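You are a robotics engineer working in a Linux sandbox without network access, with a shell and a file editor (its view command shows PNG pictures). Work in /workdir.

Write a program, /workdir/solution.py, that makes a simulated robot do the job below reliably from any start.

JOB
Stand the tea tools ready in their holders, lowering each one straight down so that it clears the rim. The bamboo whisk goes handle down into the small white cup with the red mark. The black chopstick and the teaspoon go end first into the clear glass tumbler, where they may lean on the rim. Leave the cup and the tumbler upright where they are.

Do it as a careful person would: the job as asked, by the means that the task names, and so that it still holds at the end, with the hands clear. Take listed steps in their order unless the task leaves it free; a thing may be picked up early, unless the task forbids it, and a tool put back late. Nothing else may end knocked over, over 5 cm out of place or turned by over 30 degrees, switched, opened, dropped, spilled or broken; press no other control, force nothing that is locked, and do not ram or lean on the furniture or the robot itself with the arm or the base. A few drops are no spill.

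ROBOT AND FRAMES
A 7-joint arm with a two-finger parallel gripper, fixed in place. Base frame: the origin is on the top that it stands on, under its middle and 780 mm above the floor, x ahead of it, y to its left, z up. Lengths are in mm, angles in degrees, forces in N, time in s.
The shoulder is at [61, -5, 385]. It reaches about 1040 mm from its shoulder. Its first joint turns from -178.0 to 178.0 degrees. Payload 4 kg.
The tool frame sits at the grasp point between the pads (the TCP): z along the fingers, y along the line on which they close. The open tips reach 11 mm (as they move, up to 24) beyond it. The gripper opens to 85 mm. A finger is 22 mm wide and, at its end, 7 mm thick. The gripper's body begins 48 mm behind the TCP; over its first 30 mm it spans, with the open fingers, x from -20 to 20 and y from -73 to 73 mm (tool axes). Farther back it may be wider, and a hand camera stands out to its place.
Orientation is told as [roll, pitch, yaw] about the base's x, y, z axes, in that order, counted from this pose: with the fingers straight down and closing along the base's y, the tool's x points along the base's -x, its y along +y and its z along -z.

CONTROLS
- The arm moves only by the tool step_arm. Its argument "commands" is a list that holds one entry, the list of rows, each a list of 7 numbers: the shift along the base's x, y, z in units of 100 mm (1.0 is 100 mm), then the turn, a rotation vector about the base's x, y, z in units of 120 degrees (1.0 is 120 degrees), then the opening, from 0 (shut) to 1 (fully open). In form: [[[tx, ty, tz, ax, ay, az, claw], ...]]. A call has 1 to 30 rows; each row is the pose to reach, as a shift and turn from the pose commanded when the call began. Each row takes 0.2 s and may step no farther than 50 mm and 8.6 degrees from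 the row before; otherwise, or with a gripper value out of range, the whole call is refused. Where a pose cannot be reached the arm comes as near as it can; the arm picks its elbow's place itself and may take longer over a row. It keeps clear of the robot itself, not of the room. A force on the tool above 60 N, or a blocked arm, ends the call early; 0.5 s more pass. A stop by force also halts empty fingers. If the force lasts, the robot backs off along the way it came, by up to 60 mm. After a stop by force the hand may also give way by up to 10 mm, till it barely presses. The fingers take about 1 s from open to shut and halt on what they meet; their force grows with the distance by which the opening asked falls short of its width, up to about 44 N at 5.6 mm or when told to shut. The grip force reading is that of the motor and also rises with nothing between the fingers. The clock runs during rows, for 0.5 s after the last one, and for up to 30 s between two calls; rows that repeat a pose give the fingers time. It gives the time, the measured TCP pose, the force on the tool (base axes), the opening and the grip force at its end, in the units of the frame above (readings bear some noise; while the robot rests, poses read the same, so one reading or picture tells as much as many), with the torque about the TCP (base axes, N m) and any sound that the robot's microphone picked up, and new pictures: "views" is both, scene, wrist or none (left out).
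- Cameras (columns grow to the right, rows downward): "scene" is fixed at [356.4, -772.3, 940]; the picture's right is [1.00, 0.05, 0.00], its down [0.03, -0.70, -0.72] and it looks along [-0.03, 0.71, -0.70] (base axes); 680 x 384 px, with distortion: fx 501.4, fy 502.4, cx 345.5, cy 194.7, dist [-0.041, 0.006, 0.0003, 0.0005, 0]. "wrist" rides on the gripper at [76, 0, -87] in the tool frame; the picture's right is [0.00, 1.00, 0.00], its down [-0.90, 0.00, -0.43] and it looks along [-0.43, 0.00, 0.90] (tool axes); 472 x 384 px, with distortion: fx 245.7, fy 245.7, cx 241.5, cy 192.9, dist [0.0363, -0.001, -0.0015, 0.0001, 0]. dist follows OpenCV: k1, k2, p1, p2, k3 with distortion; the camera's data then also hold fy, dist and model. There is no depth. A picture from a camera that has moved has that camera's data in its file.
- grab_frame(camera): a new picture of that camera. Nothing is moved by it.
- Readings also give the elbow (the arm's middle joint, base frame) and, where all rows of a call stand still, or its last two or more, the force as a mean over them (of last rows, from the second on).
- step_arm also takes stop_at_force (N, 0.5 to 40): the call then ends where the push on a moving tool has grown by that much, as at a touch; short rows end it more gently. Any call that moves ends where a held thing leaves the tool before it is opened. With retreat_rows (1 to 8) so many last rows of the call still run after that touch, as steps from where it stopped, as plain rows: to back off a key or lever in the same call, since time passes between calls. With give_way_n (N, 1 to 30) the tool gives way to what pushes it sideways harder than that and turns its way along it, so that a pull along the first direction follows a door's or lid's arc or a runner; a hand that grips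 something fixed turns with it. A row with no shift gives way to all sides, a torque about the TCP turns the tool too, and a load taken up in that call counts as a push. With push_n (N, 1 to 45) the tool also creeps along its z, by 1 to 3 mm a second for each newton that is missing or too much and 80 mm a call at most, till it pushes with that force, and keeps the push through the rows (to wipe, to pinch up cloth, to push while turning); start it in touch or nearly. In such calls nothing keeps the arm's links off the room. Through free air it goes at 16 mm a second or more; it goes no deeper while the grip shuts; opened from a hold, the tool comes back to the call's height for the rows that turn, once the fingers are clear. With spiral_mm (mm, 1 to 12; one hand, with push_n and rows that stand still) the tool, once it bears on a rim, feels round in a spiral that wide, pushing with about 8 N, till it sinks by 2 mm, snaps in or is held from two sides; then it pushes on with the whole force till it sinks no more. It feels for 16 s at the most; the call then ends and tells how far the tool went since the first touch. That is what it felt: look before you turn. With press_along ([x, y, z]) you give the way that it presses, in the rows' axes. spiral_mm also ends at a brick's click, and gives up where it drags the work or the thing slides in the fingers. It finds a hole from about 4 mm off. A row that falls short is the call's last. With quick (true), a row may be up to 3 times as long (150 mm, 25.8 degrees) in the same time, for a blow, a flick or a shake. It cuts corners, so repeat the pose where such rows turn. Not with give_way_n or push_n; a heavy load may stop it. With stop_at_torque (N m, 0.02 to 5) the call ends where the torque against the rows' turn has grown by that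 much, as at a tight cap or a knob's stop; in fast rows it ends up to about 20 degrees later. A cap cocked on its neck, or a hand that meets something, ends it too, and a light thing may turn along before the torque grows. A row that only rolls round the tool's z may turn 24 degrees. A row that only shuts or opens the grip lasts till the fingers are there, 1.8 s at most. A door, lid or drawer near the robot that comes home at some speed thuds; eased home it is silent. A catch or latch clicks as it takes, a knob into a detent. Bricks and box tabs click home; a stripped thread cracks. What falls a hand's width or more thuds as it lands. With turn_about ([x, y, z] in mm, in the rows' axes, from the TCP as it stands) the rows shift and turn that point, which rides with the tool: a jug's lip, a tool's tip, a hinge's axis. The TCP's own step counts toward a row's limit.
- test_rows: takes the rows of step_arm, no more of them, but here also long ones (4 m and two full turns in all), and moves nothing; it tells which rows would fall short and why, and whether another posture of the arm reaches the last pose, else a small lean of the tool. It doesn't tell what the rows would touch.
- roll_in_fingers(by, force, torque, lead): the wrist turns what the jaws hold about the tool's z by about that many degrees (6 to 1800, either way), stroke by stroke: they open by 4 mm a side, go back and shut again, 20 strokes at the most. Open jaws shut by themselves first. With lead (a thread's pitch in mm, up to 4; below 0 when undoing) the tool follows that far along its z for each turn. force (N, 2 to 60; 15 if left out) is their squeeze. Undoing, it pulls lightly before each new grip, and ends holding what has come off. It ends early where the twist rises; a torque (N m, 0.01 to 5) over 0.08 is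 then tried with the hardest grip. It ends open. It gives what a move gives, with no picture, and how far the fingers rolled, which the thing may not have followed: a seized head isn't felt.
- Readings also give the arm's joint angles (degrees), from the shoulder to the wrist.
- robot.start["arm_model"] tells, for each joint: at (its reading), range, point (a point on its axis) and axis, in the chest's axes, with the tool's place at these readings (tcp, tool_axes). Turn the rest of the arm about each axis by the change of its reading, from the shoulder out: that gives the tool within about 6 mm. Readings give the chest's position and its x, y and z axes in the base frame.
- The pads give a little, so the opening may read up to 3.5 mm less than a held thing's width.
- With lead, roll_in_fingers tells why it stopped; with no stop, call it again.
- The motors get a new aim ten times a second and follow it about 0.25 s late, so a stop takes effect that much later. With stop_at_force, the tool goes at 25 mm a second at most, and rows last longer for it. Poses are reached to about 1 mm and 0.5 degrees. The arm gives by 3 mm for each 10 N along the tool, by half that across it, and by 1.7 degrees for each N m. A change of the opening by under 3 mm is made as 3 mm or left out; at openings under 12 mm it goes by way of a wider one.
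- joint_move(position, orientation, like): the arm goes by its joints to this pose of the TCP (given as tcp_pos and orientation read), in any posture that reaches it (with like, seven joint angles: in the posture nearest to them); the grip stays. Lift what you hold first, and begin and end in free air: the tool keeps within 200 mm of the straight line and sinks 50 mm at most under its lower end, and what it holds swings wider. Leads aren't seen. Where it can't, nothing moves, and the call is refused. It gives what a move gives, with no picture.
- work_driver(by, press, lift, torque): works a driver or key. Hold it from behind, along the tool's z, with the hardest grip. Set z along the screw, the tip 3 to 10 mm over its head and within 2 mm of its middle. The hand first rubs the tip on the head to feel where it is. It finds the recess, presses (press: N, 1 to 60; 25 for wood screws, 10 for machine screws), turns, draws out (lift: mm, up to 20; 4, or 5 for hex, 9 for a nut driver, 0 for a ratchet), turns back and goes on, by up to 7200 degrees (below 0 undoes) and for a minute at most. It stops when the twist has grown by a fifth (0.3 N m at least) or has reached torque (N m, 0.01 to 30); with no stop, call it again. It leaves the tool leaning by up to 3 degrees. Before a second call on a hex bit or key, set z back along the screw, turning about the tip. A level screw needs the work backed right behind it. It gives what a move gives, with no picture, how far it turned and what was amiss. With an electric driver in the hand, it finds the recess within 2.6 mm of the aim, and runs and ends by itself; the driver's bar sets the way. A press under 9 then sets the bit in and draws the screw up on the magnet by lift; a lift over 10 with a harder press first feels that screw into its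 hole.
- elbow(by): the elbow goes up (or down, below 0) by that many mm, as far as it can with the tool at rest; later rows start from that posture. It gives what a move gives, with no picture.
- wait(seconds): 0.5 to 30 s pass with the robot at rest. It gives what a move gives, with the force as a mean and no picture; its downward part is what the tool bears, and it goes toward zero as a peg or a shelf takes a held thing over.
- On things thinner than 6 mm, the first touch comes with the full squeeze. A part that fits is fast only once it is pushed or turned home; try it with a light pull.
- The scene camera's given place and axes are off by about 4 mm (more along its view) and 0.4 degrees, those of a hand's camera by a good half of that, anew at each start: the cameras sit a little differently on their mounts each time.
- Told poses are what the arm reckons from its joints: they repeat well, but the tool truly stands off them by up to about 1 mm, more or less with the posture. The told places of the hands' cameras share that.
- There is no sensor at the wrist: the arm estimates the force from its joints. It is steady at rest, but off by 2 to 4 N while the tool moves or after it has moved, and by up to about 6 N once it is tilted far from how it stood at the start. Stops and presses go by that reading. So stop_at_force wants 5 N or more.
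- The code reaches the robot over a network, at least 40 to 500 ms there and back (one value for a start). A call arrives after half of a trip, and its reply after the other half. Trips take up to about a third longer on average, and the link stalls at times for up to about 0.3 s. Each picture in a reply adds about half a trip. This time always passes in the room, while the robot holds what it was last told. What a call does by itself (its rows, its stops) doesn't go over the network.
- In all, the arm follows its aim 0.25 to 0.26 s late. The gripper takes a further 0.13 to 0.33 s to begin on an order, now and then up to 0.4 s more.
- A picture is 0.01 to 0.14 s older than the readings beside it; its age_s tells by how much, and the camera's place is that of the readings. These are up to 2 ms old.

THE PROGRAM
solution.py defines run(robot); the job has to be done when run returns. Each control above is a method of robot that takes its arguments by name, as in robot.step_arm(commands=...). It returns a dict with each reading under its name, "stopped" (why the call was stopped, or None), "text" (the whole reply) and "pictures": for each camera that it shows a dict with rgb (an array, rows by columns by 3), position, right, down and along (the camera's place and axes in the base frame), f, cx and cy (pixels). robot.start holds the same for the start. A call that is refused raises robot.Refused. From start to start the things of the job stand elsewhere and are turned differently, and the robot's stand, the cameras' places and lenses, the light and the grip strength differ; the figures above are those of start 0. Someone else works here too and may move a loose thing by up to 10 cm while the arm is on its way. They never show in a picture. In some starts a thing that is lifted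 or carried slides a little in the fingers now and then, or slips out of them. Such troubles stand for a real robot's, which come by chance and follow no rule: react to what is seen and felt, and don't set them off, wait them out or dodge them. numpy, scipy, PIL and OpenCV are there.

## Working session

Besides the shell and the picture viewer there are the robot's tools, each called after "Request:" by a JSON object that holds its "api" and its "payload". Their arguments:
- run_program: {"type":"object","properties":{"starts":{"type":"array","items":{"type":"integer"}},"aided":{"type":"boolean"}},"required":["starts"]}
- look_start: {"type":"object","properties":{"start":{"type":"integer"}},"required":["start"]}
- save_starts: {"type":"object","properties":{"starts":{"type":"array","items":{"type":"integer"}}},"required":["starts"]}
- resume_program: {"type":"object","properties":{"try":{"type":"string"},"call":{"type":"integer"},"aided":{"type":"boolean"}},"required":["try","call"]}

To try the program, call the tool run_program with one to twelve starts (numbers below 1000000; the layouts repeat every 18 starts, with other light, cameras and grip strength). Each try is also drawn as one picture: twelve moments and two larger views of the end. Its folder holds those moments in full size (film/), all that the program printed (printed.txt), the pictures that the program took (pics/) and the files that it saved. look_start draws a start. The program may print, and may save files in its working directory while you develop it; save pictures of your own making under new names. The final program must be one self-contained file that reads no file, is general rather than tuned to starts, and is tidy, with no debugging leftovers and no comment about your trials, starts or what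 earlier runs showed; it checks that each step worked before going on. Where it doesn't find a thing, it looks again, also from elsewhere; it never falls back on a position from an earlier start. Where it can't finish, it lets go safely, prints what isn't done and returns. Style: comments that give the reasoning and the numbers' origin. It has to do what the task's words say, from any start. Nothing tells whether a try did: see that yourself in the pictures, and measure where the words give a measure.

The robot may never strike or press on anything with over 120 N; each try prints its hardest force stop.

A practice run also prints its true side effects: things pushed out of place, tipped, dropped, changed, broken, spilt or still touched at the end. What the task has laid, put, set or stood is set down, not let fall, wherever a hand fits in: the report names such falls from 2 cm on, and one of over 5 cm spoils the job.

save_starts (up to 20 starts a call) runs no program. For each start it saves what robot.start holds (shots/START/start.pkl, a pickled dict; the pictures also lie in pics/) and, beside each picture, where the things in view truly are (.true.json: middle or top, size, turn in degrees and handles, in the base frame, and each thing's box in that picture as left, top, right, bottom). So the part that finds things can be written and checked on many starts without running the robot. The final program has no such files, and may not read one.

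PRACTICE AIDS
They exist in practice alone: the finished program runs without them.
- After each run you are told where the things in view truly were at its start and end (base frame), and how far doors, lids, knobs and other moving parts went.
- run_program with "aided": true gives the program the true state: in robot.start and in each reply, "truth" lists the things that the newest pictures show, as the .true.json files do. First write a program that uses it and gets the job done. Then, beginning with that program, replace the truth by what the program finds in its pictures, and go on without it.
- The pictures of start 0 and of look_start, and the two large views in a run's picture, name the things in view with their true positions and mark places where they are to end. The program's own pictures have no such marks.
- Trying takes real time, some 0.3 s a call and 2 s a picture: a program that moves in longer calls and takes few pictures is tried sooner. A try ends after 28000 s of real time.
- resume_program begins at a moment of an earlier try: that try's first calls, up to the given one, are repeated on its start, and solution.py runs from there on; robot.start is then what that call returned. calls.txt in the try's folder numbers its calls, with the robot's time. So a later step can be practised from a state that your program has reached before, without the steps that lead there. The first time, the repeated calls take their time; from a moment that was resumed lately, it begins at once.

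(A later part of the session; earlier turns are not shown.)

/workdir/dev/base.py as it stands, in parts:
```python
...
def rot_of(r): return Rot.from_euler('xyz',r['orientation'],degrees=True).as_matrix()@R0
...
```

```bash
cd /workdir && head -62 runs/004_start18/printed.txt | cut -c1-260 | grep -v -e chest -e '^joint' -e '^elbow'| sed -e "s/'name': //; s/, /,/g"
```

```text
 t 3.0 aim [436. 100. 330.] [  0.   0. -90.] got [436.0,100.0,330.2] [0.1,-0.1,-90.2] F [0.1,-1.7,-1.8] open 85.2 0.0 None [-21.1,22.6,-49.0,101.8,19.0,64.1,55.6]
 t 7.2 aim [450. -50. 330.] [  0.   0. 135.] got [450.0,-49.9,330.5] [-0.2,-0.1,134.7] F [0.6,0.6,-1.7] open 85.2 0.0 None [-19.4,16.9,-15.1,101.9,4.7,61.8,-42.6]
 t 9.2 aim [510.  42. 170.] [  0.   0. 135.] got [510.0,42.1,170.1] [-0.1,-0.1,135.0] F [0.8,-1.2,-1.1] open 85.2 0.1 None [-3.5,37.7,-12.8,103.3,11.9,40.2,-60.8]
 t 11.0 aim [510.  42.  98.] [  0.   0. 135.] got [510.1,42.0,97.6] [-0.1,-0.1,135.0] F [0.4,1.0,-1.6] open 85.2 0.1 None [-1.8,45.9,-10.3,105.3,14.6,30.0,-63.1]
 t 13.1 aim [510.  42.  98.] [  0.   0. 135.] got [510.1,41.9,97.7] [-0.1,-0.1,134.9] F [0.4,1.0,-1.6] open 62.4 0.0 None [-1.8,45.9,-10.3,105.3,14.6,30.0,-63.1]
    {'bamboo whisk','centre': [510.0,42.0,54.0],'yaw': 111.0,'tilt': 0,'foot_top_z': [0.0,108.0]}
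 t 14.4 aim [510.  42.  98.] [  0.   0. 135.] got [510.1,41.9,97.7] [-0.1,-0.1,135.0] F [0.4,0.9,-1.7] open 58.5 0.2 None [-1.8,45.9,-10.3,105.3,14.6,30.0,-63.1]
    {'bamboo whisk','centre': [510.0,42.0,54.0],'yaw': 111.0,'tilt': 0,'foot_top_z': [0.0,108.0]}
 t 15.7 aim [510.  42.  98.] [  0.   0. 135.] got [510.2,41.9,97.9] [-0.1,-0.1,134.9] F [0.3,0.9,-1.3] open 57.1 4.8 None [-1.8,45.9,-10.3,105.3,14.6,30.0,-63.1]
    {'bamboo whisk','centre': [510.0,42.0,54.0],'yaw': 111.0,'tilt': 0,'foot_top_z': [0.0,108.0]}
 t 17.5 aim [510.  42. 165.] [  0.   0. 135.] got [509.7,41.7,165.2] [-0.2,-0.1,134.9] F [0.8,-1.8,-1.0] open 57.1 4.5 None [-3.4,38.2,-12.5,103.7,12.0,39.4,-60.9]
    {'bamboo whisk','centre': [509.0,41.0,121.0],'yaw': 111.0,'tilt': 0,'foot_top_z': [67.0,175.0]}
 t 19.6 aim [485. 163. 165.] [  0.   0. 135.] got [484.7,162.7,165.3] [-0.1,-0.1,134.9] F [1.9,0.3,-1.8] open 57.1 4.7 None [12.5,38.4,-12.2,103.1,11.7,39.7,-76.3]
    {'bamboo whisk','centre': [484.0,162.0,121.0],'yaw': 111.0,'tilt': 0,'foot_top_z': [67.0,175.0]}
 t 21.4 aim [485. 163. 110.] [  0.   0. 135.] got [485.0,162.2,110.2] [-0.1,-0.1,135.0] F [1.6,-0.1,-0.6] open 57.1 4.4 None [14.0,44.5,-9.9,104.6,12.9,31.9,-77.2]
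    {'bamboo whisk','centre': [485.0,162.0,66.0],'yaw': 111.0,'tilt': 0,'foot_top_z': [12.0,120.0]}
 t 23.3 aim [485. 163.  99.] [  0.   0. 135.] got [486.0,163.1,101.2] [-0.3,0.0,135.0] F [1.5,1.1,3.4] open 57.1 4.6 None [14.4,45.6,-9.4,104.7,13.0,30.5,-77.3]
    {'bamboo whisk','centre': [485.0,162.0,59.0],'yaw': 111.0,'tilt': 0,'foot_top_z': [5.0,113.0]}
 t 25.1 aim [485. 163.  99.] [  0.   0. 135.] got [484.5,162.9,98.8] [0.2,0.1,135.0] F [-0.4,-0.3,-1.3] open 85.2 0.0 None [14.9,45.8,-9.0,104.6,13.2,30.6,-77.7]
    {'bamboo whisk','centre': [485.0,163.0,59.0],'yaw': 111.0,'tilt': 0,'foot_top_z': [5.0,113.0]}
 t 27.2 aim [485. 163. 250.] [  0.   0. 135.] got [484.8,163.0,250.6] [0.1,0.1,135.0] F [1.3,0.6,-1.7] open 85.2 0.1 None [11.3,30.4,-14.3,97.8,9.2,53.1,-74.3]
    {'bamboo whisk','centre': [485.0,163.0,59.0],'yaw': 111.0,'tilt': 0,'foot_top_z': [5.0,113.0]}
 t 30.4 aim [338.5 -29.5 250. ] [   0.    0. -135.] got [338.3,-29.4,249.7] [0.1,0.3,-134.8] F [1.8,0.4,-0.6] open 25.2 0.0 None [-40.2,14.1,-39.7,128.4,13.5,41.2,36.4]
 t 33.6 aim [338.5 -29.5 136.3] [   0.   30. -135.] got [340.0,-29.9,165.2] [-0.2,22.5,-135.1] F [1.7,0.5,0.7] open 25.2 0.0 None [-62.4,34.3,-43.4,144.9,51.9,1.9,19.0]
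 t 37.8 aim [338.5 -29.5  34.3] [   0.   30. -135.] got [341.6,-30.9,135.2] [-0.4,22.3,-135.0] F [1.7,-1.0,-0.5] open 25.2 0.1 None [-76.8,77.0,-86.0,145.2,95.3,56.5,-26.2]
 t 41.1 aim [338.5 -29.5  22.3] [   0.   30. -135.] got [342.0,-31.6,123.1] [-0.5,22.4,-135.1] F [2.8,0.1,-0.8] open 25.2 0.0 None [-76.4,81.3,-86.0,145.3,97.9,60.1,-26.7]
0
 t 42.2 aim [338.5 -29.5  23.3] [   0.   30. -135.] got [341.9,-31.7,124.0] [-0.4,22.4,-135.1] F [3.1,-0.4,-1.5] open 25.2 0.1 None [-76.5,81.1,-86.1,145.3,97.7,60.0,-26.6]
 t 44.2 aim [338.5 -29.5  23.3] [   0.   30. -135.] got [342.0,-31.7,124.0] [-1.0,22.2,-135.3] F [2.3,-0.7,-1.9] open 0.0 31.5 None [-76.6,81.1,-86.1,144.8,96.8,59.8,-25.9]
    {'chopstick','centre': [375.0,7.0,4.0],'yaw': -135.0,'tilt': 0,'foot_top_z': [0.0,7.0]}
 t 46.5 aim [338.5 -29.5 153.3] [   0.   30. -135.] got [340.8,-31.0,253.6] [-0.4,22.4,-135.0] F [1.9,1.5,-0.2] open 0.0 31.6 None [-83.7,65.1,-109.3,137.3,63.7,61.9,-12.5]
    {'chopstick','centre': [375.0,7.0,4.0],'yaw': -135.0,'tilt': 0,'foot_top_z': [0.0,7.0]}
 t 51.3 aim [338.5 -29.5 303.3] [ 0. 30. 80.] got [341.9,-31.0,404.2] [-0.9,22.2,79.9] F [0.7,1.0,-2.2] open 0.0 31.9 None [-106.1,-7.8,-111.4,107.6,14.9,75.1,-109.6]
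wanted [   3.52238551   19.97644089 -166.66987298]
 t 54.5 aim [ 366.5 -113.   276.7] [ -0. -60.  80.] got [360.1,-86.6,386.7] [-0.6,-37.7,79.8] F [0.9,0.3,-0.1] open 0.0 31.1 None [-175.3,-41.6,-90.5,104.2,-47.2,116.5,-6.6]
    {'chopstick','centre': [375.0,7.0,4.0],'yaw': -135.0,'tilt': 0,'foot_top_z': [0.0,7.0]}
 t 55.8 aim [ 366.5 -113.   188.7] [ -0. -60.  80.] got [360.5,-84.6,360.6] [-0.3,-37.3,79.6] F [1.9,-0.5,-0.6] open 0.0 31.2 None [-175.4,-47.4,-87.7,107.0,-49.2,117.5,-1.0]
    {'chopstick','centre': [375.0,7.0,4.0],'yaw': -135.0,'tilt': 0,'foot_top_z': [0.0,7.0]}
 t 58.9 aim [ 366.5 -113.   172.7] [ -0. -60.  80.] got [361.0,-82.8,344.9] [-0.3,-37.2,79.6] F [2.8,-1.3,-1.1] open 0.0 31.2 None [-175.6,-50.3,-87.0,108.8,-50.4,117.6,1.7]
    {'chopstick','centre': [375.0,7.0,4.0],'yaw': -135.0,'tilt': 0,'foot_top_z': [0.0,7.0]}
 t 61.2 aim [ 366.5 -113.   172.7] [ -0. -60.  80.] got [360.9,-82.8,345.0] [-0.9,-37.1,80.0] F [2.7,0.0,-1.6] open 26.0 0.0 None [-175.4,-50.1,-86.8,109.1,-50.5,117.3,2.0]
    {'chopstick','centre': [375.0,7.0,4.0],'yaw': -135.0,'tilt': 0,'foot_top_z': [0.0,7.0]}
 t 62.4 aim [ 357.5 -164.1  202.7] [ -0. -60.  80.] got [360.9,-82.8,345.0] [-0.9,-37.1,80.0] F [2.7,0.1,-1.6] open 26.0 0.1 None [-175.4,-50.1,-86.8,109.1,-50.5,117.3,2.0]
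    {'chopstick','centre': [375.0,7.0,4.0],'yaw': -135.0,'tilt': 0,'foot_top_z': [0.0,7.0]}
 t 64.0 aim [ 357.5 -164.1  302.7] [ -0. -60.  80.] got [360.7,-82.9,445.2] [-0.8,-36.9,80.0] F [1.7,-1.3,-2.3] open 26.0 0.0 None [-172.0,-32.1,-92.5,97.5,-44.2,117.4,-18.6]
    {'chopstick','centre': [375.0,7.0,4.0],'yaw': -135.0,'tilt': 0,'foot_top_z': [0.0,7.0]}
 t 67.2 aim [580.5  15.5 250. ] [ 0.  0. 45.] got [584.6,96.7,392.3] [-0.8,23.0,44.9] F [-0.8,-0.4,-3.1] open 26.0 0.1 None [-149.9,-56.8,-116.9,35.4,-30.7,117.3,-126.2]
 t 68.7 aim [580.5  15.5 136.3] [ 0. 30. 45.] got [584.4,96.9,368.7] [-0.7,29.2,45.0] F [0.0,1.4,-2.0] open 26.0 0.1 None [-158.6,-56.4,-157.5,30.8,0.4,117.6,-139.5]
 t 70.7 aim [580.5  15.5  34.3] [ 0. 30. 45.] got [584.1,97.5,266.4] [-0.6,29.2,45.1] F [0.6,0.6,-2.8] open 26.0 0.0 None [-152.2,-60.8,-143.4,44.9,-11.5,102.6,-136.6]
 t 74.0 aim [580.5  15.5  22.3] [ 0. 30. 45.] got [584.0,97.0,254.9] [-0.6,29.2,45.1] F [1.0,0.5,-2.1] open 26.0 0.0 None [-151.9,-61.4,-143.1,46.0,-12.1,101.1,-136.6]
oint angles: [-151.9,-61.4,-143.1,46.0,-12.1,101.1,-136.6]
 t 75.1 aim [580.5  15.5  23.3] [ 0. 30. 45.] got [584.0,97.1,255.9] [-0.6,29.2,45.0] F [-0.1,-0.7,-2.9] open 26.0 0.1 None [-151.9,-61.4,-143.1,45.9,-12.1,101.3,-136.6]
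 t 77.1 aim [580.5  15.5  23.3] [ 0. 30. 45.] got [583.9,97.1,255.8] [-0.6,29.2,45.1] F [-0.1,-0.7,-2.9] open 0.0 34.5 None [-151.9,-61.4,-143.1,45.9,-12.1,101.3,-136.6]
```

```bash
cd /workdir && cat > dev/ik.py <<'E'
import sys; sys.path.insert(0,'dev')
from base import *
st=pickle.load(open('shots/0/start.pkl','rb')); M=st['arm_model']; C=np.array(st['chest position'])
def fk(q):
    R=np.eye(3); t=C.copy(); P=[];A=[]
    for i in range(7):
        p=np.array(M['point'][i]); a=np.array(M['axis'][i])
        P.append(R@p+t); A.append(R@a)
        Q=Rot.from_rotvec(a*np.radians(q[i]-M['at'][i])).as_matrix()
        t=t+R@(p-Q@p); R=R@Q
    return R@M['tcp']+t,R@np.array(M['tool_axes']).T,np.array(P),np.array(A)
def follow(q,p1,R1,W):
    q=np.array(q,float); p0,Ra,_,_=fk(q); w=Rot.from_matrix(R1@Ra.T).as_rotvec()
    for s in np.linspace(0,1,21)[1:]:
        pt=p0+(p1-p0)*s; Rt=Rot.from_rotvec(w*s).as_matrix()@Ra
        for k in range(2):
            p,R,P,A=fk(q); J=np.vstack([np.cross(A,p-P).T/1000,A.T])
            e=np.r_[(pt-p)/1000,Rot.from_matrix(Rt@R.T).as_rotvec()]
            q+=np.degrees(W*(J.T@np.linalg.solve((J*W)@J.T+1e-6*np.eye(6),e)))
    return q
for run,n in (('003_start18',18),('004_start18',14)):
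    L=[st]+pickle.load(open(f'runs/{run}/log.pkl','rb'))[:n]
    for a,b in zip(L,L[1:]):
        q=follow(a['joint angles'],np.array(b['tcp_pos']),rot_of(b),np.ones(7))
        d=np.array(b['joint angles'])-a['joint angles']
        if abs(d).max()>5: print(np.round(d),np.round(q-b['joint angles'],1),np.round(fk(b['joint angles'])[0]-b['tcp_pos'],1))
print(np.round(fk(np.zeros(7))[2],1),np.round(fk(np.zeros(7))[3],2),np.round(fk(np.zeros(7))[1],2),fk(np.zeros(7))[0])
E
python3 dev/ik.py
```

```text
[-33.  -6. -23.   1.   4.  10. -81.] [ 32.1  -6.9  44.1   1.1 -17.4  -2.7  17.8] [0.6 0.1 0.2]
[ -6.  -4.  24.  -0. -10.  -2. -57.] [-0.2  0.  -0.3  0.   0.1 -0.   0. ] [ 0.2 -0.1 -0. ]
[-77.  14. -50.  11. -45. -50.  80.] [ 21.4 -15.4  37.3   0.6 -39.6  20.1  31.9] [0.8 0.4 0. ]
[  2.  44. -14.  14.  45. -38.  35.] [-0.  -0.1  0.   0.1  0.1 -0.  -0.3] [ 0.2 -0.6 -0.3]
[  3.  16. -15.  -0. -39.  -5. -42.] [-0.1 -0.2  0.1 -0.   0.1  0.1 -0.3] [0.2 0.3 0.1]
[ 42. -76.  72. -26.  23.  70. -39.] [ 0.  -0.1  0.1 -0.  -0.1 -0.1  0.2] [-0.2  0.2 -0.8]
[ 29.   3.   4.   2.  18.  22. -35.] [-0.9  0.2 -1.3 -0.   0.5  0.1 -0.5] [0.2 0.2 0.2]
[ -7.  26. -28. -17.  28.   9. 112.] [ 0.2 -0.2  0.5 -0.1 -0.4 -0.2  0.4] [-0.5  0.3 -0.2]
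[  5.  34.   2. -43.  -9.  29.  24.] [ 0.   0.   0.2  0.  -0.1 -0.   0.1] [0.3 0.1 0.7]
[  4.  10.  -1. -14.  -5.  14.   4.] [ 0.   0.1 -0.3 -0.2  0.3  0.2 -0. ] [-0.2  0.5 -0.2]
[ -8. -44.  -1.  57.  14. -43. -27.] [-0.  -0.1  0.1  0.1 -0.1 -0.1 -0. ] [0.6 0.2 0.3]
[  5. -17.  20.  17. -19. -14. -77.] [-0.2 -0.  -0.3  0.1  0.2 -0.1 -0.1] [ 0.   0.2 -0.2]
[  5.  19.  12.   7.  15. -25.  -8.] [ 0.3 -0.2  0.5  0.  -0.6 -0.2  0.6] [ 0.   0.4 -0.2]
[ -5. -19. -12.  -7. -15.  25.   8.] [-0.6  0.2 -1.  -0.   0.5  0.2 -0.5] [ 0.2 -0.5 -0.7]
[-14.  -2.   3.  40.   5. -44.   4.] [ 0.4 -0.1  0.4 -0.1 -0.9 -0.1  1. ] [-0.7 -0.1 -0.2]
[-33.  -6. -23.   1.   4.  10. -81.] [ 32.1  -6.9  44.1   1.1 -17.4  -2.7  17.8] [0.6 0.1 0.2]
[  2.  -6.  34.   0. -14.  -2. -98.] [-0.7  0.1 -0.9 -0.   0.3  0.  -0.3] [-0.2 -0.2 -0.1]
[ 16.  21.   2.   1.   7. -22. -18.] [ 0.4 -0.1  0.6  0.1 -0.6 -0.   0.5] [0.8 0.2 0.1]
[  2.   8.   2.   2.   3. -10.  -2.] [ 0.2 -0.   0.3  0.  -0.5 -0.   0.4] [0.4 0.1 0.1]
[-2. -8. -2. -2. -3.  9.  2.] [-0.4 -0.  -0.6  0.   0.4 -0.  -0.4] [-0.3 -0.5 -0.5]
[ 16.   0.   0.  -1.  -0.   0. -15.] [ 0.5 -0.1  0.7 -0.  -0.8 -0.   0.7] [-0.1 -0.6 -0.4]
[ 2.  6.  2.  2.  1. -8. -1.] [-0.2  0.  -0.3  0.   0.5  0.1 -0.4] [ 0.4 -0.1  0.1]
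[ -4. -15.  -5.  -7.  -4.  22.   3.] [ 0.3 -0.2  0.6  0.1 -0.5 -0.1  0.5] [-0.2  0.2 -0.4]
[-52. -16. -25.  31.   4. -12. 111.] [-0.1  0.  -0.  -0.  -0.1 -0.   0.1] [-0.2  0.1 -0. ]
[[ 6.0200e+01  1.0000e-01  2.5640e+02]
 [ 6.0200e+01 -5.3000e+00  3.8470e+02]
 [ 6.0100e+01 -1.1600e+01  5.9510e+02]
 [ 6.0100e+01 -5.3000e+00  8.0550e+02]
 [ 6.0200e+01  1.2000e+00  1.0139e+03]
 [ 6.0100e+01  1.3000e+00  1.1199e+03]
 [ 6.0100e+01  1.5000e+00  1.2874e+03]] [[ 0.  0.  1.]
 [ 0.  1.  0.]
 [ 0. -0. -1.]
 [-0.  1. -0.]
 [ 0. -0. -1.]
 [-0.  1. -0.]
 [ 0. -0. -1.]] [[-1.  0. -0.]
 [-0. -1.  0.]
 [-0.  0.  1.]] [  60.10468782    1.53164053 1429.46541416]
```

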